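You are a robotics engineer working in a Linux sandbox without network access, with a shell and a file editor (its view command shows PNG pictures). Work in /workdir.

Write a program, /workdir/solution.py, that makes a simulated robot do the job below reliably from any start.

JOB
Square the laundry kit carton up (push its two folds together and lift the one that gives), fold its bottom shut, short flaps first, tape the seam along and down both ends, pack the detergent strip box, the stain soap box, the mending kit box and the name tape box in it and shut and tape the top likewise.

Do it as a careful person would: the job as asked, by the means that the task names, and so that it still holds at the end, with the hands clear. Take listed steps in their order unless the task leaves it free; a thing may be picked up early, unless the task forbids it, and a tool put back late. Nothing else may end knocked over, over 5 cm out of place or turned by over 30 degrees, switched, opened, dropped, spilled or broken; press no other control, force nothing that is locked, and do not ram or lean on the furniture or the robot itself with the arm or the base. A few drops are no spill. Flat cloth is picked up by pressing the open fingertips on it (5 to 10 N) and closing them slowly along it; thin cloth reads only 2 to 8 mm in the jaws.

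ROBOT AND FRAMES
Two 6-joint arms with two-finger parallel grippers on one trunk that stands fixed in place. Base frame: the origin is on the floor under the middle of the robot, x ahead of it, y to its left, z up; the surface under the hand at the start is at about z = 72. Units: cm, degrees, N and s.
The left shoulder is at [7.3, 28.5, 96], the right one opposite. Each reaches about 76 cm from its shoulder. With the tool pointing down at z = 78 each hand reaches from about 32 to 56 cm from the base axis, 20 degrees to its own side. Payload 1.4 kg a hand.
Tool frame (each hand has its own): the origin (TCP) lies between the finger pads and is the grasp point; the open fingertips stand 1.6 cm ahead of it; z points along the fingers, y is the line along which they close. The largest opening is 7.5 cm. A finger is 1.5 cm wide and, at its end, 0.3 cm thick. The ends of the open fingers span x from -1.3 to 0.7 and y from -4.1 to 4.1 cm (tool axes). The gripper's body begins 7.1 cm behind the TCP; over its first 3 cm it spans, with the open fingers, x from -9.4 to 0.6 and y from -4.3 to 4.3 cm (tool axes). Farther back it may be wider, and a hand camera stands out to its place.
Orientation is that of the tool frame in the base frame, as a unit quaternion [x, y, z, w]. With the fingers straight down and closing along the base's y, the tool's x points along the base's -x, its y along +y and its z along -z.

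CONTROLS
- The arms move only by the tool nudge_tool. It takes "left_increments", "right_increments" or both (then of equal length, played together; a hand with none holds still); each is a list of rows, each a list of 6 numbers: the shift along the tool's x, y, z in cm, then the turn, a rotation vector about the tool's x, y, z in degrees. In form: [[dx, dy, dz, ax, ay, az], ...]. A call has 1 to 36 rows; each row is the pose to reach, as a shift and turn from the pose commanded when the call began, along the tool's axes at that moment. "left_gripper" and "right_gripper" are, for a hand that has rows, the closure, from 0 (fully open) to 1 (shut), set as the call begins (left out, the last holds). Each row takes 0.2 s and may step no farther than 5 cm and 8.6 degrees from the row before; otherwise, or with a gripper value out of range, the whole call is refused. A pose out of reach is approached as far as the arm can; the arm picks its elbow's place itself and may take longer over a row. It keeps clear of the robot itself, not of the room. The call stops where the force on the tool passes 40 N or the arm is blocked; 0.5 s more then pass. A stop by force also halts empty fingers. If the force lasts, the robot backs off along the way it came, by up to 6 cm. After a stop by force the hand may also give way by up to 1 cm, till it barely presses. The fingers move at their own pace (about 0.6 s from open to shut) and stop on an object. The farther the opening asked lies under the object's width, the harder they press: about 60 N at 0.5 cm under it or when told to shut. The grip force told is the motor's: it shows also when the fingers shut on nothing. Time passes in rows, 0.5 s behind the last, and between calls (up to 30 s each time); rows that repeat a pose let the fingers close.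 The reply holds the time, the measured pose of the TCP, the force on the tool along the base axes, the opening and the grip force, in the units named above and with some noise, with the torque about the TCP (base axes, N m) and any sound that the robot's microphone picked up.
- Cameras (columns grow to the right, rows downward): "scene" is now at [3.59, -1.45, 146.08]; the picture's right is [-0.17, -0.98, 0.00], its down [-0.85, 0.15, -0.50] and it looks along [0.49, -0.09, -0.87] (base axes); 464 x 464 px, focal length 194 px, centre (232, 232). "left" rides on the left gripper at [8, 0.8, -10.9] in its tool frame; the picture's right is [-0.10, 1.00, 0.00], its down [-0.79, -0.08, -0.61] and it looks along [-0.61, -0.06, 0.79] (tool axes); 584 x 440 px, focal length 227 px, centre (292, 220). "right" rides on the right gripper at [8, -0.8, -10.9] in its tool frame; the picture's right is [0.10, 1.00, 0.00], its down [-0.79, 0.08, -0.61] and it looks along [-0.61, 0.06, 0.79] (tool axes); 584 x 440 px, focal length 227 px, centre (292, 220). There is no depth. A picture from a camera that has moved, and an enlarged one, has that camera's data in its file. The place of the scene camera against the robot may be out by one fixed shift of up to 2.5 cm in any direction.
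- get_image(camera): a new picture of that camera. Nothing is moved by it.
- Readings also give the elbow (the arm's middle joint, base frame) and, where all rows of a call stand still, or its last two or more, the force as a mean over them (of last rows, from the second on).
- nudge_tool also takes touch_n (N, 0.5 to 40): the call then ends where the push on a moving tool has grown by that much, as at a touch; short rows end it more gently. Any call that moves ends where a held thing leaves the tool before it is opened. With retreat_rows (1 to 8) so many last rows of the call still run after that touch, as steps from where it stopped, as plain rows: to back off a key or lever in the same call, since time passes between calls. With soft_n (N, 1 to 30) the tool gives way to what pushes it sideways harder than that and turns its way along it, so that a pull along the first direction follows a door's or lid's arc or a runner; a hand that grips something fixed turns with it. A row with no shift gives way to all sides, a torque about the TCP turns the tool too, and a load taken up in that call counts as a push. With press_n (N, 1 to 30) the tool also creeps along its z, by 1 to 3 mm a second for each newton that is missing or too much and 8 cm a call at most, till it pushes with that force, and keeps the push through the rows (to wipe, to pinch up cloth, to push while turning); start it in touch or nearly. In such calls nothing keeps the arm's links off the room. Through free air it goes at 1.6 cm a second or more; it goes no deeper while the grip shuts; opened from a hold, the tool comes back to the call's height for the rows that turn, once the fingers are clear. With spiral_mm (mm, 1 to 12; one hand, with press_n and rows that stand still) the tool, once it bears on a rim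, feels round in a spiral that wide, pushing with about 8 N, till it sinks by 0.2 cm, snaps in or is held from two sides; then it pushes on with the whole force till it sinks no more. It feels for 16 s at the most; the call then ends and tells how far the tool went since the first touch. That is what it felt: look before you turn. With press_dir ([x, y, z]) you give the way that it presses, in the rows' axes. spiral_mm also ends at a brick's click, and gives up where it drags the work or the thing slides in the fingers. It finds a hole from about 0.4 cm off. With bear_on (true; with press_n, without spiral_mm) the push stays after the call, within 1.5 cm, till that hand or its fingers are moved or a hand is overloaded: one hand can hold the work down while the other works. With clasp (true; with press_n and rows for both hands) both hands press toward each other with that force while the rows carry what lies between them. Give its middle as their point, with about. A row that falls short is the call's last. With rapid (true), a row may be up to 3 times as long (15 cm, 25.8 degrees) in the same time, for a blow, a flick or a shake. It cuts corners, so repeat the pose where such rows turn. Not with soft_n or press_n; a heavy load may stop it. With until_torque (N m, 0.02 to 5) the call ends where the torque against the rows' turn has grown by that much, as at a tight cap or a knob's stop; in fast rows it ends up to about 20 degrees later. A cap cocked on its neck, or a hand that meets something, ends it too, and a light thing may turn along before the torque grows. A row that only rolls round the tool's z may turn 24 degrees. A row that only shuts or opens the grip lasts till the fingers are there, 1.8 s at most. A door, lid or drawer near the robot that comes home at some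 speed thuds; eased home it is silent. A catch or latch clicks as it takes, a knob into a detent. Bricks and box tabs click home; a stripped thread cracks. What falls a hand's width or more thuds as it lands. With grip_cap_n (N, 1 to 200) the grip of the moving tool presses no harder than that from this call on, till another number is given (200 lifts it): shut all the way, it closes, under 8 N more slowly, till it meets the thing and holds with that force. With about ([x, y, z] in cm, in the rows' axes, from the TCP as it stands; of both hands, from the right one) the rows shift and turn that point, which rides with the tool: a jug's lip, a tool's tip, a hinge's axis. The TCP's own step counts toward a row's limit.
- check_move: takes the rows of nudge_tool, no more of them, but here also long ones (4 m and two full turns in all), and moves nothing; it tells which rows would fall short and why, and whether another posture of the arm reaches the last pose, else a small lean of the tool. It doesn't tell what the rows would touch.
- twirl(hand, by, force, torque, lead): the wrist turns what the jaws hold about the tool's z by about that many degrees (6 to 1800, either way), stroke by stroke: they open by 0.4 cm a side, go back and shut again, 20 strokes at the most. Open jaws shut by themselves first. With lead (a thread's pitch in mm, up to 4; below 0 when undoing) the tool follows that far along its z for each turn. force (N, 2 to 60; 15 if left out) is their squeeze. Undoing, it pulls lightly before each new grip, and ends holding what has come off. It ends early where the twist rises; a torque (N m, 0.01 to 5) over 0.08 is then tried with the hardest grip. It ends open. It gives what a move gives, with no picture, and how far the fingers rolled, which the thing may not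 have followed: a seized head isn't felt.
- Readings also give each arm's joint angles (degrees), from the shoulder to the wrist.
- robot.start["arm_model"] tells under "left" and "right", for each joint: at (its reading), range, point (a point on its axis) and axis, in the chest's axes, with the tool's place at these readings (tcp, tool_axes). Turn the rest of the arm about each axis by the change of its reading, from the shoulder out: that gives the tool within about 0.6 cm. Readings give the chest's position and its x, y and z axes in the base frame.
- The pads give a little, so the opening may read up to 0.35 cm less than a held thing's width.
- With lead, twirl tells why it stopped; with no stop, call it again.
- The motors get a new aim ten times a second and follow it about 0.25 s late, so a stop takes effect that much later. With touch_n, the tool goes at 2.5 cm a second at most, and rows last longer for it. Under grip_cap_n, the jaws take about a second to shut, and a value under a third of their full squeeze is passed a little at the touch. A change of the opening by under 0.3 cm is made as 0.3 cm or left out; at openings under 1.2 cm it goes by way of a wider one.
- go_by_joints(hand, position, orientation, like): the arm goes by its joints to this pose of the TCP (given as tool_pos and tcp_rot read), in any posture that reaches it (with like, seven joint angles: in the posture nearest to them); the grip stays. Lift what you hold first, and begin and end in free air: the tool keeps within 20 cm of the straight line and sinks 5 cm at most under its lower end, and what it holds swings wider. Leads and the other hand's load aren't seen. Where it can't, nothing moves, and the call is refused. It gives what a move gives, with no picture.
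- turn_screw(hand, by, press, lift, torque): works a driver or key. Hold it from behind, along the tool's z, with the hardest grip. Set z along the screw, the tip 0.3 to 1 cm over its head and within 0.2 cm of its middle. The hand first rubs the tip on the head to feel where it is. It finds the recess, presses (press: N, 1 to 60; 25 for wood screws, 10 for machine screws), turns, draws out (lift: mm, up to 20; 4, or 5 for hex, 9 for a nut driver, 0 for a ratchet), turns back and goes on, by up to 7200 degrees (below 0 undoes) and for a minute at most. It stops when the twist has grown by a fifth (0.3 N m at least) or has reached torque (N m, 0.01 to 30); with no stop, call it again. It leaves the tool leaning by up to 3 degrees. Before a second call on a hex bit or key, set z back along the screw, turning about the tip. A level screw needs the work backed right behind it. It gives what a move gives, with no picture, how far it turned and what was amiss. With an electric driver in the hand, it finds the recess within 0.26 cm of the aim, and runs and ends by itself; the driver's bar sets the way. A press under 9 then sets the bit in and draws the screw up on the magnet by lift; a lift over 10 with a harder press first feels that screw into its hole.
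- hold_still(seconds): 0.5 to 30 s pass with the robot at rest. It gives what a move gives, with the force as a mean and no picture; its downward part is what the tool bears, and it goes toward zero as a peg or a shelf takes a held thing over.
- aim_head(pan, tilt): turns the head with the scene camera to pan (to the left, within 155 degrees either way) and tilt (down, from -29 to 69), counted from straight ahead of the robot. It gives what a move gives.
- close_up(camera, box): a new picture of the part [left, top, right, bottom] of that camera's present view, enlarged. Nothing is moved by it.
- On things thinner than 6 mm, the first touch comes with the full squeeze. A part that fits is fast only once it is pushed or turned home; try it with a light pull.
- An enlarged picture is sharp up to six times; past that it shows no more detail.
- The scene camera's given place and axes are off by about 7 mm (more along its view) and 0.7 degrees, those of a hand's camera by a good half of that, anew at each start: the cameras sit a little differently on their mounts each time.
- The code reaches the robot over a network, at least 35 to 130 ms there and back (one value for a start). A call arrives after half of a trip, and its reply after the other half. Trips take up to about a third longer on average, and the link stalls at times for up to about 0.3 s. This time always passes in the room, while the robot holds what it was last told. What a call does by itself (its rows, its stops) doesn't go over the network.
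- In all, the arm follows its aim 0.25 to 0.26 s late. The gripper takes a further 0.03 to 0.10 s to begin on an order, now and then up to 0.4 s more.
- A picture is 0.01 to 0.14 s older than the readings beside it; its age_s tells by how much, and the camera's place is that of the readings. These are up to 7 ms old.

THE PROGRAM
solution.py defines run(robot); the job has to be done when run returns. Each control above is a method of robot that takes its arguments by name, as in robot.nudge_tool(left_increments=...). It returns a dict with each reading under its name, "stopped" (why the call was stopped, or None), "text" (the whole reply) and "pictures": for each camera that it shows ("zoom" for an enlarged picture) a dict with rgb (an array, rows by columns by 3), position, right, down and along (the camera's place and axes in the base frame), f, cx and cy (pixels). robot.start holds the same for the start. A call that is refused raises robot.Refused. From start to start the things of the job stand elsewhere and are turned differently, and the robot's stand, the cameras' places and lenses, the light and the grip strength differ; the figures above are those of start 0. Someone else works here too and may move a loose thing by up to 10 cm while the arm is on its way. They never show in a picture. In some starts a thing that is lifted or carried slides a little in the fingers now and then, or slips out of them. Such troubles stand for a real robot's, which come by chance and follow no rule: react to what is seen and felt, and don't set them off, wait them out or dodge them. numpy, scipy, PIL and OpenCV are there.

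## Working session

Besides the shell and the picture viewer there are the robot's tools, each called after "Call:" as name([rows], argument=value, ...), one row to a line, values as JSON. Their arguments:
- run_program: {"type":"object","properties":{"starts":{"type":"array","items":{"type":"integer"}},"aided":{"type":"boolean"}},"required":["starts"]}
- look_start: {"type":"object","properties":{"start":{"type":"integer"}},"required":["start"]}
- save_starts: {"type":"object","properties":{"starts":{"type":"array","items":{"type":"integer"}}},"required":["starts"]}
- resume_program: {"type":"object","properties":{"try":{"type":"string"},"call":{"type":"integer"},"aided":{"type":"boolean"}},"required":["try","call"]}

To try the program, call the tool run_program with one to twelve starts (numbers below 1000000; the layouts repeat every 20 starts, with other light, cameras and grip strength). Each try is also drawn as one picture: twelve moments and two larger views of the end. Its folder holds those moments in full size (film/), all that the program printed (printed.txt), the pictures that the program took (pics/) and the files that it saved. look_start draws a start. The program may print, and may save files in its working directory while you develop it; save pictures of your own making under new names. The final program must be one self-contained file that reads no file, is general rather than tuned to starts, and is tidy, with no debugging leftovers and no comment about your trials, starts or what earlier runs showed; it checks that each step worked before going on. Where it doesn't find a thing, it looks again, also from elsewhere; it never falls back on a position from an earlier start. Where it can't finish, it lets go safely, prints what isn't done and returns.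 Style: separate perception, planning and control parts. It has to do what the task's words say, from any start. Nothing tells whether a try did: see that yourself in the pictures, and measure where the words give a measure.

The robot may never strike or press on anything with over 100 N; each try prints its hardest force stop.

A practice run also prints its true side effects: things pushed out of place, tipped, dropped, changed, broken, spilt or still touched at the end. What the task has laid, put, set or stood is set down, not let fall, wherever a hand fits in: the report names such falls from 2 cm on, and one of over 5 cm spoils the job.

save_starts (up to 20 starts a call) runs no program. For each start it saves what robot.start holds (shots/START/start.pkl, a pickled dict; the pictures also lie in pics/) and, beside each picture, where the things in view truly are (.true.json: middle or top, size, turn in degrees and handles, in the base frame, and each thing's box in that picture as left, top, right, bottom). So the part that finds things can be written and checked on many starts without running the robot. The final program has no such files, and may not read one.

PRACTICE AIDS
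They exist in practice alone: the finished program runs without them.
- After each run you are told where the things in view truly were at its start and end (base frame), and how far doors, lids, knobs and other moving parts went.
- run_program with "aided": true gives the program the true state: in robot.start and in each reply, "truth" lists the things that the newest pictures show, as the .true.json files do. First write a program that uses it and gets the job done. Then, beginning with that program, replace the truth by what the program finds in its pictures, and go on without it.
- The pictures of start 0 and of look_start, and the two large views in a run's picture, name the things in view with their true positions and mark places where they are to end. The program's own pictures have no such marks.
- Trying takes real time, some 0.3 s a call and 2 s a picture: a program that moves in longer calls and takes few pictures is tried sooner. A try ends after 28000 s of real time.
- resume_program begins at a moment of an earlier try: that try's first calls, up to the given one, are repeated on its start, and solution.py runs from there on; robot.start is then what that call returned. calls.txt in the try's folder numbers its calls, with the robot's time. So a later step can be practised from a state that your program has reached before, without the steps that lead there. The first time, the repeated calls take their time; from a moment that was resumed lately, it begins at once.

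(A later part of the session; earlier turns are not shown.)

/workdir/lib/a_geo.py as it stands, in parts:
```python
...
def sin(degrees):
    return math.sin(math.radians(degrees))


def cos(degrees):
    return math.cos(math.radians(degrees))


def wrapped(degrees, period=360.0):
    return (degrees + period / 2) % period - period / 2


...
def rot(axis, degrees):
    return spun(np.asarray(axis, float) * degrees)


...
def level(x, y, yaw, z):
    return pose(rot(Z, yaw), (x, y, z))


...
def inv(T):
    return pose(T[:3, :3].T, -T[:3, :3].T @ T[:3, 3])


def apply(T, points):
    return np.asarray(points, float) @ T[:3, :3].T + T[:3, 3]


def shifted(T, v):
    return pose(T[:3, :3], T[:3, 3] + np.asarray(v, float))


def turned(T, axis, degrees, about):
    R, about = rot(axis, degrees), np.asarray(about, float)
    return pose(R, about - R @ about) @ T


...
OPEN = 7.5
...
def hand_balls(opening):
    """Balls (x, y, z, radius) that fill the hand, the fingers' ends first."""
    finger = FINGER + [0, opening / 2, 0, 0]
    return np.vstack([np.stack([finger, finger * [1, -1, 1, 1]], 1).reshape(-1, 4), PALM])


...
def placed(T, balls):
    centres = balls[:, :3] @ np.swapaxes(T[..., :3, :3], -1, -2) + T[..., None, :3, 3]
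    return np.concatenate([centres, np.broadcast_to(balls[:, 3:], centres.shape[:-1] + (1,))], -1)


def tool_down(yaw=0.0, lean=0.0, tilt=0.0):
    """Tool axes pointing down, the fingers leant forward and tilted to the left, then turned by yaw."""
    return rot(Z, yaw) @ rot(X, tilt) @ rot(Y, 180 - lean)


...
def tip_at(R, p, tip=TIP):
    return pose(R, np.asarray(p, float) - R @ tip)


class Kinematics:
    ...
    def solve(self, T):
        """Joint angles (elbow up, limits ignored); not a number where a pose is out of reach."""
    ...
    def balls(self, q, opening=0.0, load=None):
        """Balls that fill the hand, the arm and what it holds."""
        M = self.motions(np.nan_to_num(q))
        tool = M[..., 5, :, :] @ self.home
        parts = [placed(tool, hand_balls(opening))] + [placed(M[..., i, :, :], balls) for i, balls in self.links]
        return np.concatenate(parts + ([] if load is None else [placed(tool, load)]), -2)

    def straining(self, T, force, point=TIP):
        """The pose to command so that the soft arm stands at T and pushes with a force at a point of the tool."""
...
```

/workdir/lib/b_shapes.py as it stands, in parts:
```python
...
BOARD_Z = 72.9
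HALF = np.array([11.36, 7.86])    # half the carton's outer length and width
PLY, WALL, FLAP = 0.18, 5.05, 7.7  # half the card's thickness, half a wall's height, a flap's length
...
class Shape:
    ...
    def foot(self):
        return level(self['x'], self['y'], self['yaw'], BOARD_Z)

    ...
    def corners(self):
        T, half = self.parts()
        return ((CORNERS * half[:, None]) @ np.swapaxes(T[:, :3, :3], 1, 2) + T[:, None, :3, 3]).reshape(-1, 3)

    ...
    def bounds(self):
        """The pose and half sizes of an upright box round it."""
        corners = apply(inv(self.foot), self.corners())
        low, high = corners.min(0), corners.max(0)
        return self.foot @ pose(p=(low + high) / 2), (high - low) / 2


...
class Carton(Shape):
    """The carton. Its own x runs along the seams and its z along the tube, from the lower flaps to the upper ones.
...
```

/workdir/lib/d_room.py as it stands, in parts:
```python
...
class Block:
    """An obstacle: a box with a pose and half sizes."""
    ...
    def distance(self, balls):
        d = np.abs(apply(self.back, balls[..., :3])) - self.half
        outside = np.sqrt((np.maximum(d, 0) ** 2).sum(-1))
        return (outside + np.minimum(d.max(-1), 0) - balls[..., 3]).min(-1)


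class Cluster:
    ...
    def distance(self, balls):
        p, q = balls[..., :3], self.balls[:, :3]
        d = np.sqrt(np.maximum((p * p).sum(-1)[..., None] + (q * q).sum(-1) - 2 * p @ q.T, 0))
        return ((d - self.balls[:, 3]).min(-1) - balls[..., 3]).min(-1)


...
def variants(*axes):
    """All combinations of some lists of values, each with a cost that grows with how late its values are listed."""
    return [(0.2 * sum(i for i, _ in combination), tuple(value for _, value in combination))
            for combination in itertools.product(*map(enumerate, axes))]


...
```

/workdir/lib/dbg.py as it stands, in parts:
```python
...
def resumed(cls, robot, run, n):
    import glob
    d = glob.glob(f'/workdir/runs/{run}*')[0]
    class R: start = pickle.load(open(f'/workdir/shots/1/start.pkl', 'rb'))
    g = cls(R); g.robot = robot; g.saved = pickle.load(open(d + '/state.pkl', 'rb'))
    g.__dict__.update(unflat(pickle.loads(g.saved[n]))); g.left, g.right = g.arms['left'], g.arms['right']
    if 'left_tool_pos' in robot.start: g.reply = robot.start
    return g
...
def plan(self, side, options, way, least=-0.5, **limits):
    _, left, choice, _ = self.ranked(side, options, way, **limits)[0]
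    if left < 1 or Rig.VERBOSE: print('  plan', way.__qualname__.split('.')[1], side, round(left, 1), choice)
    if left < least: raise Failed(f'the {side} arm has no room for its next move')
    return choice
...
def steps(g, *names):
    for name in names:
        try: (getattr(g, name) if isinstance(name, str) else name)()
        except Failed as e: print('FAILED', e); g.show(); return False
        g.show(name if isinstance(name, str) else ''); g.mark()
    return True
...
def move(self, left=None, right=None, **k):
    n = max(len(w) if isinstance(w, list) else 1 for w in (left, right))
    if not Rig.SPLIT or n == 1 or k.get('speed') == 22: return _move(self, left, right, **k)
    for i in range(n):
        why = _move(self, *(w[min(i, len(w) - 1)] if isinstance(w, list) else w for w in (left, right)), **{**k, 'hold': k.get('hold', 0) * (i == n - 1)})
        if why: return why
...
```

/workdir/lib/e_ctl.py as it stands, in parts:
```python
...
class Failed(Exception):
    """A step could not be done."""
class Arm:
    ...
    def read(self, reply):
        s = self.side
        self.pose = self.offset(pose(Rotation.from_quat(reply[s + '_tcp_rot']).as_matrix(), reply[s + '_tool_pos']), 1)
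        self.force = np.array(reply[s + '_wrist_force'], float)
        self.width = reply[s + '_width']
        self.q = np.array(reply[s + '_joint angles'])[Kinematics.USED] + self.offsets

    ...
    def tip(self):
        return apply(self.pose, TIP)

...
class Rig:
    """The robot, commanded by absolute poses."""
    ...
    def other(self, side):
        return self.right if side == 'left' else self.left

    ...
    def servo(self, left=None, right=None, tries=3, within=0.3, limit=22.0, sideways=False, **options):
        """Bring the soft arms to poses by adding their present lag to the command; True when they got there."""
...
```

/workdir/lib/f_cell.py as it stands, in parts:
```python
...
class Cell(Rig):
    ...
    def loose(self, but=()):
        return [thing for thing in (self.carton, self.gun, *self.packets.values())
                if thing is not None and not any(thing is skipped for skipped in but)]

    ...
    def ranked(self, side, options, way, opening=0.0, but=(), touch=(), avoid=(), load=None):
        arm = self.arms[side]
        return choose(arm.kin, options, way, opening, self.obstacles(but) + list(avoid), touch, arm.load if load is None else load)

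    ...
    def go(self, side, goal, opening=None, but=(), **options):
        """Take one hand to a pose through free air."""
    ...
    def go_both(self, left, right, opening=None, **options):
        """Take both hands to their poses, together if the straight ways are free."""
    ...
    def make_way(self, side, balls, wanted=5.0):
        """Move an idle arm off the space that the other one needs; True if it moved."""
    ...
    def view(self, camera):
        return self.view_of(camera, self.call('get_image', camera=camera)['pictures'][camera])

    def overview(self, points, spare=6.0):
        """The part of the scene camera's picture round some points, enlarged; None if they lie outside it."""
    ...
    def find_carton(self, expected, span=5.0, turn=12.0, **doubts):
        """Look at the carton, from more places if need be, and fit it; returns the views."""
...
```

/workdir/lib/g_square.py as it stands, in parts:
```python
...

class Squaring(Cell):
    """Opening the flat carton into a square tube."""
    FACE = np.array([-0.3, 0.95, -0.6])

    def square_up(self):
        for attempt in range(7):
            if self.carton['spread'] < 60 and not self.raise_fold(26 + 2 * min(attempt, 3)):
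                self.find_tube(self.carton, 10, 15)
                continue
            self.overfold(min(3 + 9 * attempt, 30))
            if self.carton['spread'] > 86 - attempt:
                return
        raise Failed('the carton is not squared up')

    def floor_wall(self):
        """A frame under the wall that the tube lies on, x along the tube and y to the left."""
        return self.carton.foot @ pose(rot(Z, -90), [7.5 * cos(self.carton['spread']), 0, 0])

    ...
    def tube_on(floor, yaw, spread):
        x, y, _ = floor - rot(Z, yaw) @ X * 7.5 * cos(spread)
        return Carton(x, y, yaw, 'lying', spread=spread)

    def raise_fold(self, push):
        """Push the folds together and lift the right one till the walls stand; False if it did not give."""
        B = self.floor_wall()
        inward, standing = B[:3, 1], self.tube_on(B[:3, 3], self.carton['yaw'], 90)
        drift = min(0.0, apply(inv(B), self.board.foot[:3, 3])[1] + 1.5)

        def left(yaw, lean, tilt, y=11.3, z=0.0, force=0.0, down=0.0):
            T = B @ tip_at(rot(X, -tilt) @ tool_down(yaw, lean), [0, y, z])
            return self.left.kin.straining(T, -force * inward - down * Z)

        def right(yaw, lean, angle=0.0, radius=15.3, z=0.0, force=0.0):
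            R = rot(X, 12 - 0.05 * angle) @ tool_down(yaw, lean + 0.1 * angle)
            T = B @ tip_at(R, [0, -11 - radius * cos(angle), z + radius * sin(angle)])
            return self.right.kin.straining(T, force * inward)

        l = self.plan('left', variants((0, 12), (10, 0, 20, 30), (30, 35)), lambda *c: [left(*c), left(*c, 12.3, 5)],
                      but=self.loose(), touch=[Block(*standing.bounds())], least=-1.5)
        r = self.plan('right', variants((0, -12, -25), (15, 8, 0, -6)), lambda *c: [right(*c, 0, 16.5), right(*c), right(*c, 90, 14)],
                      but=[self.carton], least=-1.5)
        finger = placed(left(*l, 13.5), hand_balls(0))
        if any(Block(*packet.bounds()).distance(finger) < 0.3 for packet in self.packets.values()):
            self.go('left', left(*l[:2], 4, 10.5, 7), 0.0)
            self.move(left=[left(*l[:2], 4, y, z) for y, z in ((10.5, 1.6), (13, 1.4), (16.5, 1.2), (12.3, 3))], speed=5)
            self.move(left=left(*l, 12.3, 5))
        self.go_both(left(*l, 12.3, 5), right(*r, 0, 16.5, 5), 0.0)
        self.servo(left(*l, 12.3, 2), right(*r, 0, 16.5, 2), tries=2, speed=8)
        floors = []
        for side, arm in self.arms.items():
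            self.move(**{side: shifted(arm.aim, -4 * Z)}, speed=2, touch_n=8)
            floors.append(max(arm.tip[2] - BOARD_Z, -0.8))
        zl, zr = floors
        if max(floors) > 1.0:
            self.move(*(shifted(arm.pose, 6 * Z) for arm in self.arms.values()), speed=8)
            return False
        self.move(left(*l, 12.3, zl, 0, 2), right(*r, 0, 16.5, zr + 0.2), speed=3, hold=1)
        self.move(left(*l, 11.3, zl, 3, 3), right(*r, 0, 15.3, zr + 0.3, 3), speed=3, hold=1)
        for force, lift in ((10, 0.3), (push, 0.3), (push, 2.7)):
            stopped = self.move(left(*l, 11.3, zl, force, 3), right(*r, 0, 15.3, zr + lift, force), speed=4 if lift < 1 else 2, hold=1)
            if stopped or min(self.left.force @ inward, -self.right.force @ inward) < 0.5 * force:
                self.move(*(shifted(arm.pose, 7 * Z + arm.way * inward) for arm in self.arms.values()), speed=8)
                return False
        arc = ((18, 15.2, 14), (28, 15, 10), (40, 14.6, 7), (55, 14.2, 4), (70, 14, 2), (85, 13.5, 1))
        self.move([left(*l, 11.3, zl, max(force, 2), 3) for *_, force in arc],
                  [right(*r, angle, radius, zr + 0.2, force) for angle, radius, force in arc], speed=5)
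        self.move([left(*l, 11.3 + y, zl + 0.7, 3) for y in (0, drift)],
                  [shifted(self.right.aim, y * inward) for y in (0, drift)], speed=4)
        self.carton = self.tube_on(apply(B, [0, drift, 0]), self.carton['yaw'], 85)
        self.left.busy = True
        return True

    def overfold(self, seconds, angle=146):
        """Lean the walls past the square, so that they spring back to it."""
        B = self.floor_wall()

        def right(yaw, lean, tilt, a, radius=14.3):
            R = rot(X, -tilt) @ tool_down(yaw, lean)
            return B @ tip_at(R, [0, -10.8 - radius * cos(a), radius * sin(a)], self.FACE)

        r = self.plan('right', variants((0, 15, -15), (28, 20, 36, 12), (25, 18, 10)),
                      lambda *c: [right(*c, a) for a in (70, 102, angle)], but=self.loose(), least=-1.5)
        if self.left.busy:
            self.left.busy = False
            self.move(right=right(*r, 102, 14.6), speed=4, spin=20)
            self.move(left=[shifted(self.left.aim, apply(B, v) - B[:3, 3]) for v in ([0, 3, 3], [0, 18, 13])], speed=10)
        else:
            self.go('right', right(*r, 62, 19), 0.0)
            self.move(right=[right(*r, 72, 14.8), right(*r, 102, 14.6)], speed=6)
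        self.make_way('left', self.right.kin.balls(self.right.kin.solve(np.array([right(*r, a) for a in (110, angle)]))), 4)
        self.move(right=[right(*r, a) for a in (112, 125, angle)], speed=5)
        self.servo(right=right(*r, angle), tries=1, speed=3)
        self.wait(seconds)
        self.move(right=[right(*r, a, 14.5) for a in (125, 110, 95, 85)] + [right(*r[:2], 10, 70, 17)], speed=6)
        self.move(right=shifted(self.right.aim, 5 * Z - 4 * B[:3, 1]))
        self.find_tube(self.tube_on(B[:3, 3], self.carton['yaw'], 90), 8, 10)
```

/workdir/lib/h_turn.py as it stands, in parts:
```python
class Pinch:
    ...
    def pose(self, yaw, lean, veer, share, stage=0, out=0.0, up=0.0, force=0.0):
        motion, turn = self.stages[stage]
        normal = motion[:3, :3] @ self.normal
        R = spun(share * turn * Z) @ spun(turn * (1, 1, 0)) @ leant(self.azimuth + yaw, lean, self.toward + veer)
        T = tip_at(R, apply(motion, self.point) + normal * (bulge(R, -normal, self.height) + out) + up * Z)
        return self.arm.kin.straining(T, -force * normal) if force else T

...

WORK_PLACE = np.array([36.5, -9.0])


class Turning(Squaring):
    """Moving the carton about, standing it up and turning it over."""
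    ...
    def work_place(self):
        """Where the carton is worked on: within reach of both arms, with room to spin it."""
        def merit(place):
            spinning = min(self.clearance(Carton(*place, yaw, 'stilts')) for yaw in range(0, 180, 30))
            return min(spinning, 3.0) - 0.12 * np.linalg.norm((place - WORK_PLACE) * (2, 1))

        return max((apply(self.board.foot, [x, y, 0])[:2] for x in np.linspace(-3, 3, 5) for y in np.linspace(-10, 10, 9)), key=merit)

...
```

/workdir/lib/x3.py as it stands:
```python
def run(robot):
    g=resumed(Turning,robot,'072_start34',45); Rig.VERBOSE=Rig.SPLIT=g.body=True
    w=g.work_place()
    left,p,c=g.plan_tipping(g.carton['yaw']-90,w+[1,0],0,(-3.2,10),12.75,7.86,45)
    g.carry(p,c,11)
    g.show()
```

```bash
cd /workdir; python3 - <<'E'
s=open('lib/g_square.py').read()
s=s.replace("self.overfold(min(3 + 9 * attempt, 30))","self.overfold(min(10 + 7 * attempt, 30))")
s=s.replace('''        B = self.floor_wall()
        inward, standing = B[:3, 1], self.tube_on(B[:3, 3], self.carton['yaw'], 90)
        drift = min(0.0, apply(inv(B), self.board.foot[:3, 3])[1] + 1.5)
''','''        B = self.floor_wall()
        inward, standing = B[:3, 1], self.tube_on(B[:3, 3], self.carton['yaw'], 90)
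        ahead, aside, _ = apply(inv(B), self.board.foot[:3, 3])
        outward, drift = np.clip((LYING_X - B[0, 3]) / B[0, 0], 0, max(0.0, ahead + 7)), min(0.0, aside + 1.5)
''')
s=s.replace('''        for force, lift in ((10, 0.3), (push, 0.3), (push, 2.7)):
            stopped = self.move(left(*l, 11.3, zl, force, 3), right(*r, 0, 15.3, zr + lift, force), speed=4 if lift < 1 else 2, hold=1)
''','''        for force, lift, down, slide in ((10, 0.3, 1, 0), (10, 0.3, 1, outward), (push, 0.3, 3, 0), (push, 2.7, 3, 0)):
            B = B @ pose(p=slide * X)
            self.carton = self.tube_on(B[:3, 3], self.carton['yaw'], 2)
            stopped = self.move(left(*l, 11.3, zl, force, down), right(*r, 0, 15.3, zr + lift, force), speed=4 if lift < 1 else 2, hold=1)
''')
s=s.replace('''        self.move(right=[right(*r, a) for a in (112, 125, angle)], speed=5)
        self.servo(right=right(*r, angle), tries=1, speed=3)
''','''        self.move(right=[right(*r, a) for a in (112, 125)], speed=5)
        self.move(right=[right(*r, a) for a in (138, angle + 8)], speed=2.5, touch_n=10)
''')
s=s.replace('''class Squaring(Cell):''','''LYING_X = 39.0
WORK_PLACE = np.array([36.5, -9.0])


class Squaring(Cell):''')
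open('lib/g_square.py','w').write(s)
s=open('lib/h_turn.py').read()
s=s.replace('''WORK_PLACE = np.array([36.5, -9.0])


''','')
s+='''
    def stand_up(self, place, seam):
        """Take the lying tube by the roof's near flap and stand it on its far end, as near a seam heading as may be."""
        lying = self.carton
        start = level(lying['x'], lying['y'], lying['yaw'] - 90, BOARD_Z + HALF[1])
        whole = wrapped(seam - lying['yaw'], 180)

        def way(along, veer, roll, bend, turn):
            z, y = rot(Z, veer) @ X, Z * roll
            grip = pose(np.column_stack([np.cross(y, z), y, z]), [-WALL - FLAP + 2.2, along, HALF[1] - PLY])
            bent = start @ shifted(turned(grip, Y, bend, grip[:3, 3]), 0.8 * Z)
            poses = [shifted(bent, -4.5 * start[:3, 0] + 3.5 * Z), bent]
            for s in np.linspace(0, 1, 6):
                angle = bend + (90 - bend) * s
                height = (WALL + FLAP) * sin(angle) + HALF[1] * cos(angle) + 1.2
                x, y = start[:2, 3] * (1 - s) + place * s
                poses.append(level(x, y, lying['yaw'] - 90 + turn * s, BOARD_Z + height) @ pose(rot(Y, angle)) @ grip)
            return poses + [shifted(poses[-1], 4 * Z)]

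        plans = []
        for side, arm in self.arms.items():
            options = variants(np.array([3, 0, 5.5, -3]) * arm.way, np.array([35, 20, 50, 0, -20]) * -arm.way, (1, -1),
                               (28, 36, 44), (whole, whole / 2, 0))
            options = [(cost + 0.02 * abs(whole - choice[-1]), choice) for cost, choice in options]
            plans.append((*self.ranked(side, options, way, 5.0, but=[lying])[0][:3], side))
        _, left, choice, side = max(plans, key=lambda plan: plan[0])
        print('  stand', side, round(left, 1), choice)
        if left < -0.5:
            raise Failed('no hand can stand the carton up')
        arm, poses = self.arms[side], way(*choice)
        self.make_way(self.other(side).side, np.vstack([arm.kin.balls(arm.kin.solve(np.array(poses)), OPEN).reshape(-1, 4),
                                                        [[*place, BOARD_Z + 16, 17]]]))
        self.go(side, poses[0], 5.0)
        self.move(**{side: [shifted(poses[1], -2.5 * start[:3, 0]), poses[1]]}, speed=8)
        self.move(**{side: poses[1]}, grip={side: 0.0}, hold=4)
        self.move(**{side: poses[2:-1]}, speed=8, spin=25, hold=1)
        self.move(**{side: shifted(arm.aim, -3.5 * Z)}, speed=2, touch_n=4)
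        self.move(**{side: arm.aim}, grip={side: 4.0}, hold=3)
        self.move(**{side: shifted(arm.aim, 7 * Z)}, speed=10)
        self.find_carton(Carton(*place, lying['yaw'] + choice[-1], 'stilts'), 6, 20, spread=6)
'''
open('lib/h_turn.py','w').write(s)
open('lib/x3.py','w').write('''def run(robot):
    g=Turning(robot)
    if steps(g,'survey','square_up'):
        Rig.VERBOSE=g.body=True
        steps(g,lambda: g.stand_up(g.work_place(),-35))
''')
E
./mk a_ b_ c_ d_ e_ f_ g_ h_ dbg x3
```

```text
(no output)
```

Call:
run_program(starts=[21,33], aided=true)

```text
start 21: the program ran to its end; ended at 319 s after 151 calls; force stops 7, the hardest at 48 N; side effects: none; picture: runs/075_start21/film.png
truly, at the start (base frame, cm): laundry kit carton middle [29.7, -7.3, 73.1], turned -92.0 degrees; detergent strip box middle [41.5, 12.1, 74.3], turned -155.0 degrees; laundry kit carton inside top [25.2, -7.2, 80.7], turned -92.0 degrees; stain soap box middle [26.6, 25.6, 74.4], turned -90.0 degrees; mending kit box middle [29.8, 14.7, 74.0], turned -103.0 degrees; name tape box middle [19.8, 24.6, 74.1], turned 100.0 degrees; laundry kit carton left wall middle [29.8, -3.8, 73.7], turned to 2.0 degrees (shut 90.0, open 0.0); laundry kit carton left top flap middle [38.3, -4.1, 73.7], turned to 0.0 degrees (shut 90.0, open 0.0); laundry kit carton front top flap middle [38.6, -7.6, 73.1], turned to 0.0 degrees (shut 90.0, open 0.0); black work board middle [30.4, -15.9, 72.4], turned -92.0 degrees; laundry kit carton back wall middle [29.2, -22.3, 74.0], turned to 178.0 degrees (shut 90.0, open 0.0); laundry kit carton left bottom flap middle [21.3, -3.6, 73.7], turned to 0.0 degrees (shut 90.0, open 0.0); laundry kit carton front bottom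 flap middle [20.8, -7.1, 73.1], turned to 0.0 degrees (shut 90.0, open 0.0); laundry kit carton back top flap middle [38.1, -22.6, 74.0], turned to 0.0 degrees (shut 90.0, open 0.0); laundry kit carton back bottom flap middle [20.3, -22.0, 74.0], turned to 0.0 degrees (shut 90.0, open 0.0); carton leaflet middle [65.2, -17.9, 85.3], turned -86.0 degrees
truly, at the end (base frame, cm): laundry kit carton middle [36.5, -6.8, 73.1], turned -91.0 degrees; detergent strip box middle [45.8, 11.9, 74.3], turned -154.0 degrees; laundry kit carton inside top [32.0, -6.7, 80.7], turned -91.0 degrees; stain soap box middle [26.6, 25.6, 74.4], turned -90.0 degrees; mending kit box middle [29.8, 14.7, 74.0], turned -103.0 degrees; name tape box middle [19.8, 24.6, 74.1], turned 100.0 degrees; laundry kit carton left wall middle [36.6, -2.3, 76.9], turned to 27.6 degrees (shut 90.0, open 0.0); laundry kit carton left bottom flap middle [28.1, -2.2, 76.9], turned to 0.2 degrees (shut 90.0, open 0.0); laundry kit carton left top flap middle [45.1, -2.5, 76.9], turned to 0.2 degrees (shut 90.0, open 0.0); laundry kit carton back bottom flap middle [27.4, -19.9, 80.4], turned to 0.0 degrees (shut 90.0, open 0.0); laundry kit carton right bottom flap middle [27.7, -24.4, 76.6], turned to 0.0 degrees (shut 90.0, open 0.0); laundry kit carton back wall middle [36.3, -20.1, 80.4], turned to 152.4 degrees (shut 90.0, open 0.0); laundry kit carton right wall middle [36.2, -24.5, 76.6], turned to 27.6 degrees (shut 90.0, open 0.0); laundry kit carton front bottom flap middle [27.6, -6.6, 73.1], turned to 0.0 degrees (shut 90.0, open 0.0); laundry kit carton front top flap middle [45.4, -6.9, 73.1], turned to 0.3 degrees (shut 90.0, open 0.0); laundry kit carton back top flap middle [45.1, -20.2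, 80.4], turned to 0.0 degrees (shut 90.0, open 0.0)
truly, parts that move: laundry kit carton left wall turns from 90 (shut) to 0 (open) degrees: 2 at the start, 2 to 80.6 on the way, 27.6 at the end; laundry kit carton left top flap turns from 90 (shut) to 0 (open) degrees: 0 at the start, 0 to 0.2 on the way, 0.2 at the end; laundry kit carton front top flap turns from 90 (shut) to 0 (open) degrees: 0 at the start, 0 to 0.5 on the way, 0.3 at the end; laundry kit carton back wall turns from 90 (shut) to 0 (open) degrees: 178 at the start, 99.4 to 178 on the way, 152.4 at the end; laundry kit carton left bottom flap turns from 90 (shut) to 0 (open) degrees: 0 at the start, 0 to 0.2 on the way, 0.2 at the end; laundry kit carton front bottom flap turns from 90 (shut) to 0 (open) degrees: 0 at the start, 0 to 0.1 on the way, 0 at the end; laundry kit carton back top flap turns from 90 (shut) to 0 (open) degrees: 0 at the start, 0 to 0 on the way, 0 at the end; laundry kit carton back bottom flap turns from 90 (shut) to 0 (open) degrees: 0 at the start, 0 to 0 on the way, 0 at the end
#24 t=60 survey Lw=2 | [ 29.8 -14.4  73.5] 89 spread=2
#39 t=97.1 L p=37.3,2.4,73.0 c=37.3,2.4,73.0 F=1,2,6 R p=37.0,-25.8,86.7 c=37.0,-25.8,86.7 F=-0,-2,0 Lw=67  STOP stopped in row 10 (left hand): the force on the tool passed its limit at 40 N (the reading
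#55 t=144.1 L p=37.8,4.4,75.4 c=37.8,4.4,75.4 F=0,-0,-2 R p=35.8,-42.9,77.8 c=35.8,-42.9,77.8 F=1,1,6 Lw=26  STOP stopped in row 12 (right hand): the force on the tool passed its limit at 48 N (the readin
#74 t=185.1 L p=37.4,3.2,73.1 c=37.4,3.2,73.1 F=-0,3,-0 R p=36.6,-32.9,73.5 c=36.6,-32.9,73.5 F=-1,-3,1 Lw=27  STOP stopped in row 9 (right hand): the force on the tool passed its limit at 41 N (the reading
#92 t=216.3 L p=37.6,3.0,73.1 c=37.6,3.0,73.1 F=2,5,2 R p=36.7,-33.1,73.8 c=36.7,-33.1,73.8 F=1,-5,2 Lw=26  STOP stopped in row 7 (right hand): the force on the tool passed its limit at 45 N (the reading
#110 t=247.5 L p=37.6,3.7,73.0 c=37.6,3.7,73.0 F=1,4,3 R p=36.4,-32.6,73.7 c=36.4,-32.6,73.7 F=-2,-4,1 Lw=22  STOP stopped in row 7 (right hand): the force on the tool passed its limit at 45 N (the reading
#128 t=278.9 L p=37.9,4.2,73.0 c=37.9,4.2,73.0 F=2,5,3 R p=36.4,-31.6,73.8 c=36.4,-31.6,73.8 F=-1,-6,2 Lw=23  STOP stopped in row 8 (right hand): the force on the tool passed its limit at 45 N (the reading
#146 t=314.6 L p=37.9,4.5,73.0 c=37.9,4.5,73.0 F=0,6,6 R p=36.5,-31.2,73.9 c=36.5,-31.2,73.9 F=-1,-7,3 w=0.95 Lw=30  STOP stopped in row 7 (right hand): the force on the tool passed its limit at 47 N (the reading
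FAILED the carton is not squared up
#151 t=319  Lw=28 Rw=28 | [ 36.9 -13.   76.7] 90 spread=27

start 33: the program ran to its end; ended at 147 s after 58 calls; force stops 0; side effects: none; picture: runs/075_start33/film.png
truly, at the start (base frame, cm): laundry kit carton middle [34.1, -8.1, 73.1], turned -91.0 degrees; detergent strip box middle [50.5, 15.6, 74.3], turned 104.0 degrees; laundry kit carton inside top [29.7, -8.0, 80.7], turned -91.0 degrees; stain soap box middle [33.7, 25.9, 74.4], turned -167.0 degrees; mending kit box middle [30.7, 14.5, 74.0], turned -88.0 degrees; name tape box middle [23.3, 16.7, 74.1], turned -94.0 degrees; black work board middle [34.9, -16.6, 72.4], turned -91.0 degrees; laundry kit carton back wall middle [33.8, -23.1, 74.0], turned to 178.0 degrees (shut 90.0, open 0.0); laundry kit carton left wall middle [34.2, -4.6, 73.7], turned to 2.0 degrees (shut 90.0, open 0.0); laundry kit carton front top flap middle [43.0, -8.3, 73.1], turned to 0.0 degrees (shut 90.0, open 0.0); laundry kit carton back top flap middle [42.7, -23.3, 74.0], turned to 0.0 degrees (shut 90.0, open 0.0); laundry kit carton left top flap middle [42.7, -4.8, 73.7], turned to 0.0 degrees (shut 90.0, open 0.0); laundry kit carton front bottom flap middle [25.3, -7.9, 73.1], turned to 0.0 degrees (shut 90.0, open 0.0); laundry kit carton back bottom flap middle [24.9, -22.9, 74.0], turned to 0.0 degrees (shut 90.0, open 0.0); laundry kit carton left bottom flap middle [25.7, -4.4, 73.7], turned to 0.0 degrees (shut 90.0, open 0.0); carton leaflet middle [64.6, -16.3, 85.3], turned -90.0 degrees
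truly, at the end (base frame, cm): laundry kit carton middle [37.4, -15.2, 85.5], turned -31.0 degrees; detergent strip box middle [50.5, 15.6, 74.3], turned 104.0 degrees; laundry kit carton inside top [41.4, -8.6, 90.0], turned -31.0 degrees; stain soap box middle [33.7, 25.9, 74.4], turned -167.0 degrees; mending kit box middle [30.7, 14.5, 74.0], turned -88.0 degrees; name tape box middle [23.3, 16.7, 74.1], turned -94.0 degrees; laundry kit carton left bottom flap middle [31.5, -2.7, 94.0], turned to 0.0 degrees (shut 90.0, open 0.0); laundry kit carton front bottom flap middle [37.5, -15.2, 94.4], turned to 0.4 degrees (shut 90.0, open 0.0); laundry kit carton back bottom flap middle [45.1, -1.3, 94.4], turned to -8.1 degrees (shut 90.0, open 0.0); laundry kit carton left wall middle [31.6, -2.7, 85.5], turned to 92.7 degrees (shut 90.0, open 0.0); laundry kit carton back wall middle [44.8, -1.7, 85.5], turned to 87.3 degrees (shut 90.0, open 0.0); laundry kit carton right bottom flap middle [50.7, -14.3, 94.0], turned to -0.0 degrees (shut 90.0, open 0.0); laundry kit carton left top flap middle [31.6, -2.7, 77.0], turned to 1.0 degrees (shut 90.0, open 0.0); laundry kit carton front top flap middle [37.6, -14.9, 76.7], turned to 4.9 degrees (shut 90.0, open 0.0); laundry kit carton back top flap middle [44.8, -1.7, 76.7], turned to 0.5 degrees (shut 90.0, open 0.0); laundry kit carton right wall middle [50.7, -14.2, 85.5], turned to 92.7 degrees (shut 90.0, open 0.0)
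truly, parts that move: laundry kit carton back wall turns from 90 (shut) to 0 (open) degrees: 178 at the start, 45.3 to 178 on the way, 87.3 at the end; laundry kit carton left wall turns from 90 (shut) to 0 (open) degrees: 2 at the start, 2 to 134.7 on the way, 92.7 at the end; laundry kit carton front top flap turns from 90 (shut) to 0 (open) degrees: 0 at the start, 0 to 13.5 on the way, 4.9 at the end; laundry kit carton back top flap turns from 90 (shut) to 0 (open) degrees: 0 at the start, 0 to 0.5 on the way, 0.5 at the end; laundry kit carton left top flap turns from 90 (shut) to 0 (open) degrees: 0 at the start, 0 to 1 on the way, 1 at the end; laundry kit carton front bottom flap turns from 90 (shut) to 0 (open) degrees: 0 at the start, 0 to 0.4 on the way, 0.4 at the end; laundry kit carton back bottom flap turns from 90 (shut) to 0 (open) degrees: 0 at the start, -36.5 to 0.4 on the way, -8.1 at the end; laundry kit carton left bottom flap turns from 90 (shut) to 0 (open) degrees: 0 at the start, 0 to 0 on the way, 0 at the end
#23 t=55 survey Lw=2 | [ 34.2 -16.2  73.5] 88 spread=2
#46 t=117 square_up true[ 38.1 -14.9  80.8] seam-88 top[ 1.    0.03 -0.  ] Lw=92 Rw=92 | [ 38.7 -15.5  80.8] -89 spread=92
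  stand left 2.7 (np.float64(3.0), np.int64(-35), 1, 44, np.float64(54.1382243156973))
#47 t=121.2 R p=29.5,-33.5,111.1 c=29.7,-34.6,110.5 F=1,1,-0 w=7.47 C=38.1,-14.8,80.8 top=1.0,0.0,-0.0 tilt=-0 seam=-88/-0  
#48 t=128.1 L p=24.5,-14.2,92.1 c=24.4,-13.9,91.9 F=-0,-1,1 w=4.99 C=38.1,-14.9,80.8 top=1.0,0.0,0.0 tilt=0 seam=-88/-1  
#49 t=129.7 L p=29.0,-13.5,88.2 c=28.9,-13.8,88.4 F=-1,1,0 w=4.99 C=38.1,-14.9,80.8 top=1.0,0.0,0.0 tilt=0 seam=-88/-1  
#50 t=131.5 L p=30.3,-14.9,91.2 c=28.9,-13.8,88.4 F=0,-1,9 w=0.28 Bb=-36 C=39.1,-15.4,80.8 top=1.0,0.1,-0.0 tilt=-0 seam=-86/0  
#51 t=137.3 L p=41.3,-3.0,97.0 c=39.7,-2.6,96.3 F=1,-0,4 w=0.28 Bb=-6 Ft=9 Lw=100 C=39.6,-9.4,86.2 top=0.1,0.1,-1.0 tilt=-82 seam=-28/-0  
#52 t=139.4 L p=42.0,-2.4,95.9 c=39.7,-2.6,95.5 F=0,1,2 w=0.25 Ft=14 Lw=98 C=39.9,-9.1,85.7 top=0.0,0.0,-1.0 tilt=-87 seam=-29/-1  STOP stopped in row 6 (left hand): the force on the tool changed by as much as was asked; the c
#53 t=141.0 L p=41.8,-2.6,95.9 c=39.7,-2.6,95.5 F=0,1,-0 w=3.97 Bb=-8 Ft=5 Lw=96 C=40.5,-8.8,85.8 top=0.0,0.0,-1.0 tilt=-87 seam=-29/-0  
#54 t=142.4 L p=41.2,-2.4,102.6 c=39.7,-2.6,102.5 F=-2,1,-1 w=3.97 Bb=-8 Ft=5 C=41.1,-8.4,85.5 top=0.0,0.0,-1.0 tilt=-90 seam=-30/0  
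#55 t=146.9 L p=34.3,5.1,104.5 c=33.4,5.3,104.9 F=1,-0,0 w=7.47 R p=26.2,-22.8,102.8 c=26.5,-23.5,102.5 F=-0,0,1 w=7.47 Bb=-8 Ft=5 C=41.1,-8.4,85.5 top=0.0,0.0,-1.0 tilt=-90 seam=-30/0  
  fit Carton 0.85 3
#58 t=147  true[41.1 -8.4 85.5] seam-30 top[ 0.  0. -1.] Bb=-8 Ft=5 Lw=93 Rw=93 | [41.4 -9.1 85.6] -32 spread=88
```

```bash
cd /workdir; cat > lib/x3.py <<'E'
def run(robot):
    g=resumed(Turning,robot,'075_start21',24); Rig.VERBOSE=Rig.SPLIT=True
    g.raise_fold(26)
    v=g.overview(g.carton.corners()); g.view('left')
E
./mk a_ b_ c_ d_ e_ f_ g_ h_ dbg x3
```

```text
(no output)
```

Call:
resume_program(try="075_start21", call=24, aided=true)

```text
start 21: the program ran to its end; ended at 99 s after 26 calls; force stops 0; side effects: lk carton right is still touched; lk carton left is still touched; picture: runs/076_start21/film.png
truly, at the start (base frame, cm): laundry kit carton middle [29.7, -7.3, 73.1], turned -92.0 degrees; detergent strip box middle [41.5, 12.1, 74.3], turned -155.0 degrees; laundry kit carton inside top [25.2, -7.2, 80.7], turned -92.0 degrees; stain soap box middle [26.6, 25.6, 74.4], turned -90.0 degrees; mending kit box middle [29.8, 14.7, 74.0], turned -103.0 degrees; name tape box middle [19.8, 24.6, 74.1], turned 100.0 degrees; laundry kit carton left wall middle [29.8, -3.8, 73.7], turned to 2.0 degrees (shut 90.0, open 0.0); laundry kit carton left top flap middle [38.3, -4.1, 73.7], turned to 0.0 degrees (shut 90.0, open 0.0); laundry kit carton front top flap middle [38.6, -7.6, 73.1], turned to 0.0 degrees (shut 90.0, open 0.0); black work board middle [30.4, -15.9, 72.4], turned -92.0 degrees; laundry kit carton back wall middle [29.2, -22.3, 74.0], turned to 178.0 degrees (shut 90.0, open 0.0); laundry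 kit carton left bottom flap middle [21.3, -3.6, 73.7], turned to 0.0 degrees (shut 90.0, open 0.0); laundry kit carton front bottom flap middle [20.8, -7.1, 73.1], turned to 0.0 degrees (shut 90.0, open 0.0); laundry kit carton back top flap middle [38.1, -22.6, 74.0], turned to 0.0 degrees (shut 90.0, open 0.0); laundry kit carton back bottom flap middle [20.3, -22.0, 74.0], turned to 0.0 degrees (shut 90.0, open 0.0); carton leaflet middle [65.2, -17.9, 85.3], turned -86.0 degrees
truly, at the end (base frame, cm): laundry kit carton middle [37.4, -14.6, 73.6], turned -92.0 degrees; detergent strip box middle [46.2, 12.0, 74.3], turned -153.0 degrees; stain soap box middle [26.6, 25.6, 74.4], turned -90.0 degrees; mending kit box middle [29.8, 14.7, 74.0], turned -103.0 degrees; name tape box middle [19.8, 24.6, 74.1], turned 100.0 degrees; laundry kit carton left wall middle [37.8, -3.9, 81.7], turned to 89.1 degrees (shut 90.0, open 0.0); laundry kit carton right wall middle [37.0, -26.2, 80.8], turned to 89.1 degrees (shut 90.0, open 0.0); laundry kit carton left bottom flap middle [29.3, -3.6, 81.8], turned to 0.0 degrees (shut 90.0, open 0.0); laundry kit carton right bottom flap middle [28.5, -25.9, 80.8], turned to -0.0 degrees (shut 90.0, open 0.0); laundry kit carton left top flap middle [46.3, -4.2, 81.7], turned to 0.0 degrees (shut 90.0, open 0.0); laundry kit carton back wall middle [37.4, -15.5, 88.9], turned to 90.9 degrees (shut 90.0, open 0.0); laundry kit carton right top flap middle [45.5, -26.5, 80.7], turned to -0.0 degrees (shut 90.0, open 0.0); laundry kit carton back bottom flap middle [28.5, -15.2, 88.9], turned to 0.0 degrees (shut 90.0, open 0.0); laundry kit carton front bottom flap middle [28.5, -14.3, 73.6], turned to 0.0 degrees (shut 90.0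, open 0.0); laundry kit carton back top flap middle [46.3, -15.8, 88.9], turned to 0.0 degrees (shut 90.0, open 0.0); black work board middle [30.4, -15.9, 72.4], turned -92.0 degrees
truly, parts that move: laundry kit carton left wall turns from 90 (shut) to 0 (open) degrees: 2 at the start, 2 to 89.1 on the way, 89.1 at the end; laundry kit carton left top flap turns from 90 (shut) to 0 (open) degrees: 0 at the start, 0 to 0 on the way, 0 at the end; laundry kit carton front top flap turns from 90 (shut) to 0 (open) degrees: 0 at the start, 0 to 0 on the way, 0 at the end; laundry kit carton back wall turns from 90 (shut) to 0 (open) degrees: 178 at the start, 90.9 to 178 on the way, 90.9 at the end; laundry kit carton left bottom flap turns from 90 (shut) to 0 (open) degrees: 0 at the start, 0 to 0 on the way, 0 at the end; laundry kit carton front bottom flap turns from 90 (shut) to 0 (open) degrees: 0 at the start, 0 to 0 on the way, 0 at the end; laundry kit carton back top flap turns from 90 (shut) to 0 (open) degrees: 0 at the start, 0 to 0 on the way, 0 at the end; laundry kit carton back bottom flap turns from 90 (shut) to 0 (open) degrees: 0 at the start, 0 to 0 on the way, 0 at the end
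  plan raise_fold left 3.1 (12, 0, 35)
  plan raise_fold right 3.1 (0, -6)
#25 t=63.5 L p=30.0,3.6,79.9 c=30.1,3.6,79.9 F=-1,2,0 Lw=2  
#26 t=65.2 L p=30.0,3.6,74.6 c=30.1,3.6,74.5 F=0,-1,1 Lw=2  
#27 t=66.4 L p=30.0,6.1,74.2 c=30.2,6.1,74.3 F=0,1,-0 Lw=2  
#28 t=67.7 L p=30.2,9.7,74.0 c=30.3,9.6,74.1 F=1,-1,0 Lw=2  
#29 t=69.3 L p=30.1,5.3,76.0 c=30.2,5.4,75.9 F=-1,1,0 Lw=2  
#30 t=70.8 L p=30.1,5.5,77.8 c=30.2,5.4,77.9 F=1,-1,-0 Lw=2  
#31 t=72.4 L p=30.1,5.5,77.8 c=30.2,5.4,77.9 F=1,0,-0 R p=29.3,-34.4,77.9 c=29.4,-34.4,77.9 F=-1,1,0 Lw=2  
#32 t=73.3 L p=30.2,5.4,74.9 c=30.3,5.2,75.0 F=-1,0,1 R p=29.5,-34.5,75.0 c=29.5,-34.5,74.9 F=0,0,0 Lw=2  
#33 t=75.5 L p=30.1,5.2,73.0 c=30.3,5.2,73.0 F=1,2,1 Lw=2  STOP stopped in row 8 (left hand): the force on the tool changed by as much as was asked; the c
#34 t=77.6 R p=29.4,-34.5,72.8 c=29.5,-34.5,72.8 F=1,-1,3 Lw=2  STOP stopped in row 8 (right hand): the force on the tool changed by as much as was asked; the 
#35 t=78.5 L p=30.1,5.3,72.9 c=30.1,5.6,72.7 F=2,-0,1 R p=29.4,-34.4,72.9 c=29.4,-34.4,73.0 F=-0,-0,-1 Lw=2  
#36 t=80.1 L p=29.9,4.3,73.0 c=30.2,4.2,72.9 F=0,0,-1 R p=29.2,-32.6,73.1 c=29.3,-32.4,73.3 F=-0,-1,1 Lw=2  
#37 t=81.4 L p=30.0,4.0,73.1 c=30.6,2.5,74.3 F=-1,8,1 R p=29.3,-32.6,73.1 c=29.0,-30.5,73.8 F=0,-8,0 Lw=2  
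#38 t=84.4 L p=37.2,3.7,73.4 c=38.3,2.3,74.2 F=-3,7,4 R p=37.7,-32.8,73.1 c=37.1,-30.5,73.8 F=-2,-9,-1 Lw=2  
#39 t=86.3 L p=37.1,3.3,73.5 c=38.2,-0.5,76.3 F=0,24,8 R p=37.8,-32.4,73.1 c=36.6,-26.2,75.3 F=-1,-23,0 Lw=2  
#40 t=88.5 L p=37.2,3.3,73.4 c=38.2,-0.5,76.3 F=1,22,3 R p=37.6,-32.3,75.5 c=36.7,-26.2,77.7 F=1,-23,1 Lw=12  
#41 t=89.6 L p=37.2,3.6,73.3 c=38.2,1.7,74.4 F=-4,11,8 R p=37.6,-32.0,77.7 c=37.0,-28.6,78.6 F=1,-12,0 Lw=21  
#42 t=90.8 L p=37.3,3.7,73.3 c=38.2,2.5,73.8 F=-2,9,9 R p=37.5,-31.1,79.9 c=37.2,-28.5,80.6 F=1,-8,1 Lw=30  
#43 t=91.9 L p=37.3,3.8,73.2 c=38.2,3.1,73.4 F=-3,7,10 R p=37.5,-29.5,82.3 c=37.4,-27.3,82.8 F=1,-7,3 Lw=42  
#44 t=93.3 L p=37.3,4.0,73.2 c=38.1,3.8,73.0 F=-4,4,8 R p=37.6,-27.0,84.7 c=37.5,-25.1,84.9 F=1,-6,6 Lw=55  
#45 t=94.6 L p=37.3,4.0,73.1 c=38.1,4.2,72.7 F=-4,3,9 R p=37.6,-24.2,86.4 c=37.6,-22.3,86.3 F=2,-6,10 Lw=68  
#46 t=96.0 L p=37.3,4.1,73.1 c=38.1,4.2,72.7 F=-2,4,10 R p=37.3,-19.6,86.5 c=37.7,-19.0,86.5 F=-1,-2,-0  
#47 t=96.9 L p=37.7,3.9,73.5 c=38.2,3.6,74.1 F=0,2,-1 R p=37.3,-19.6,86.5 c=37.7,-19.0,86.5 F=-1,-2,1  
#48 t=99.3 L p=37.7,-3.0,73.8 c=38.1,-3.4,74.1 F=-1,2,-0 R p=37.4,-26.4,86.5 c=37.5,-25.9,86.5 F=0,-2,0
```

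```bash
cd /workdir; ls runs/076_start21 | head -20; python3 -c "
import cv2,numpy as np,glob
a=[cv2.imread(f) for f in sorted(glob.glob('runs/076_start21/v*.png'))]
a=[cv2.resize(i,(int(i.shape[1]*440/i.shape[0]),440)) for i in a]
cv2.imwrite('v/m.png',np.hstack(a))"
```

```text
calls.txt
film
film.png
pics
printed.txt
solution.py
v049s.pkl
v049s.png
v050l.pkl
v050l.png
```

View /workdir/v/m.png

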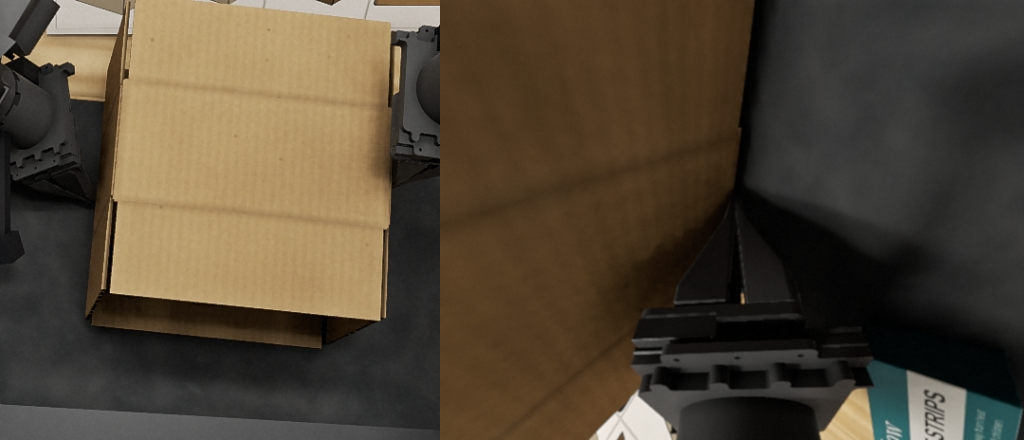

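```bash
cd /workdir; python3 - <<'E'
s=open('lib/g_square.py').read()
i=s.index('    def raise_fold'); j=s.index('    def overfold')
s=s[:i]+'''    def raise_fold(self, push):
        """Push the folds together and lift the right one till the walls stand; False if it did not give."""
        B, yaw, spread = self.floor_wall(), self.carton['yaw'], self.carton['spread']
        inward, standing = B[:3, 1], self.tube_on(B[:3, 3], yaw, 90)
        ahead, aside, _ = apply(inv(B), self.board.foot[:3, 3])
        outward, drift = np.clip((LYING_X - B[0, 3]) / B[0, 0], 0, max(0.0, ahead + 7)), min(0.0, aside + 1.5)
        first = spread if spread > 9 else 0.0

        def left(turn, lean, angle=0.0, y=11.3, z=0.0, force=0.0, down=0.0):
            T = B @ tip_at(rot(X, -np.interp(angle, (35, 85), (13, 33))) @ tool_down(turn, lean), [0, y, z])
            return self.left.kin.straining(T, -force * inward - down * Z)

        def right(turn, lean, angle=0.0, radius=15.3, z=0.0, force=0.0):
            R = rot(X, 12 - 0.05 * angle) @ tool_down(turn, lean + 0.1 * angle)
            T = B @ tip_at(R, [0, -11 - radius * cos(angle), z + radius * sin(angle)])
            return self.right.kin.straining(T, force * inward)

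        def give_up():
            self.move(*([shifted(arm.pose, up * Z + 1.5 * arm.way * inward) for up in (0.5, 7)] for arm in self.arms.values()), speed=8)
            return False

        l = self.plan('left', variants((0, 12), (10, 0, 20, 30)), lambda *c: [left(*c, 85), left(*c, 85, 12.3, 5)],
                      but=self.loose(), touch=[Block(*standing.bounds())], least=-1.5)
        r = self.plan('right', variants((0, -12, -25), (15, 8, 0, -6)), lambda *c: [right(*c, 0, 16.5), right(*c), right(*c, 90, 14)],
                      but=[self.carton], least=-1.5)
        finger = np.vstack([placed(left(*l, angle, 13), hand_balls(0)) for angle in (0, 85)])
        if any(Block(*packet.bounds()).distance(finger) < 0.3 for packet in self.packets.values()):
            self.go('left', shifted(left(*l, 0, 10.8), 7 * Z), 0.0)
            self.move(left=[left(*l, 0, y, z) for y, z in ((10.8, 1.7), (13, 1.4), (16, 1.2), (12.3, 3))], speed=5)
        self.go_both(left(*l, first, 12.3, 5), right(*r, first, 16.8, 5), 0.0)
        self.servo(left(*l, first, 12.3, 2), right(*r, first, 16.8, 0 if first else 2), tries=2, speed=8)
        floors = [0.0, 0.0]
        for i, arm in enumerate((self.left,) if first else (self.left, self.right)):
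            self.move(**{arm.side: shifted(arm.aim, -4 * Z)}, speed=2, touch_n=8)
            floors[i] = max(arm.tip[2] - BOARD_Z, -0.8)
        zl, zr = floors
        if max(floors) > 1.0:
            return give_up()
        self.move(left(*l, first, 12.3, zl, 0, 2), right(*r, first, 16.5, zr + 0.2), speed=3, hold=1)
        self.move(left(*l, first, 11.3, zl, 3, 3), right(*r, first, 15.3, zr + 0.3, 3), speed=3, hold=1)
        squeezes = (10, 0.3, 2, 0), (10, 0.3, 2, outward), (push, 0.3, 4, 0), (push, 2.7, 4, 0)
        for force, lift, down, slide in () if first else squeezes:
            B = B @ pose(p=slide * X)
            self.carton = self.tube_on(B[:3, 3], yaw, 2)
            stopped = self.move(left(*l, 0, 11.3, zl, force, down), right(*r, 0, 15.3, zr + lift, force), speed=4 if lift < 1 else 2, hold=1)
            if stopped or min(self.left.force @ inward, -self.right.force @ inward) < 0.5 * force:
                return give_up()
        arc = [step for step in ((18, 15.2, 14), (28, 15, 10), (40, 14.7, 7), (55, 14.4, 4), (70, 14.1, 2), (85, 13.5, 1)) if step[0] > first]
        if self.move([left(*l, angle, 11.3, zl + 0.003 * angle, max(force, 2), 2) for angle, _, force in arc],
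                     [right(*r, angle, radius, zr + 0.2, force) for angle, radius, force in arc], speed=5):
            return give_up()
        self.move([left(*l, 85, 11.3 + y, zl + 0.7, 3) for y in (0, drift)], [shifted(self.right.aim, y * inward) for y in (0, drift)], speed=4)
        self.carton = self.tube_on(apply(B, [0, drift, 0]), yaw, 85)
        self.left.busy = True
        return True

'''+s[j:]
open('lib/g_square.py','w').write(s)
s=open('lib/h_turn.py').read()
s=s.replace('''            poses = [shifted(bent, -4.5 * start[:3, 0] + 3.5 * Z), bent]
''','''            poses = [shifted(bent, -4.5 * start[:3, 0] + 3.5 * Z), bent, start @ turned(grip, Y, bend, [-WALL, 0, HALF[1]])]
''').replace('''        self.move(**{side: poses[1]}, grip={side: 0.0}, hold=4)
        self.move(**{side: poses[2:-1]}, speed=8, spin=25, hold=1)
''','''        self.move(**{side: poses[2]}, speed=4, grip={side: 0.0}, hold=2)
        self.move(**{side: poses[3:-1]}, speed=8, spin=25, hold=1)
''').replace("x, y = start[:2, 3] * (1 - s) + place * s\n","x, y = start[:2, 3] * (1 - s) + (place - 0.07 * bend * rot(Z, turn)[:2] @ start[:3, 0]) * s\n")
s=s.replace("(28, 36, 44), (whole, whole / 2, 0))\n            options = [(cost + 0.02 * abs(whole - choice[-1]), choice) for cost, choice in options]","(28, 36, 44), (whole, whole / 2, 0))\n            options = [(cost + 0.03 * choice[3] + 0.02 * abs(whole - choice[4]), choice) for cost, choice in options]")
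open('lib/h_turn.py','w').write(s)
open('lib/x3.py','w').write('''def run(robot):
    g=Turning(robot)
    steps(g,'survey','square_up',lambda: g.stand_up(g.work_place(),-35))
''')
E
./mk a_ b_ c_ d_ e_ f_ g_ h_ dbg x3
```

```text
(no output)
```

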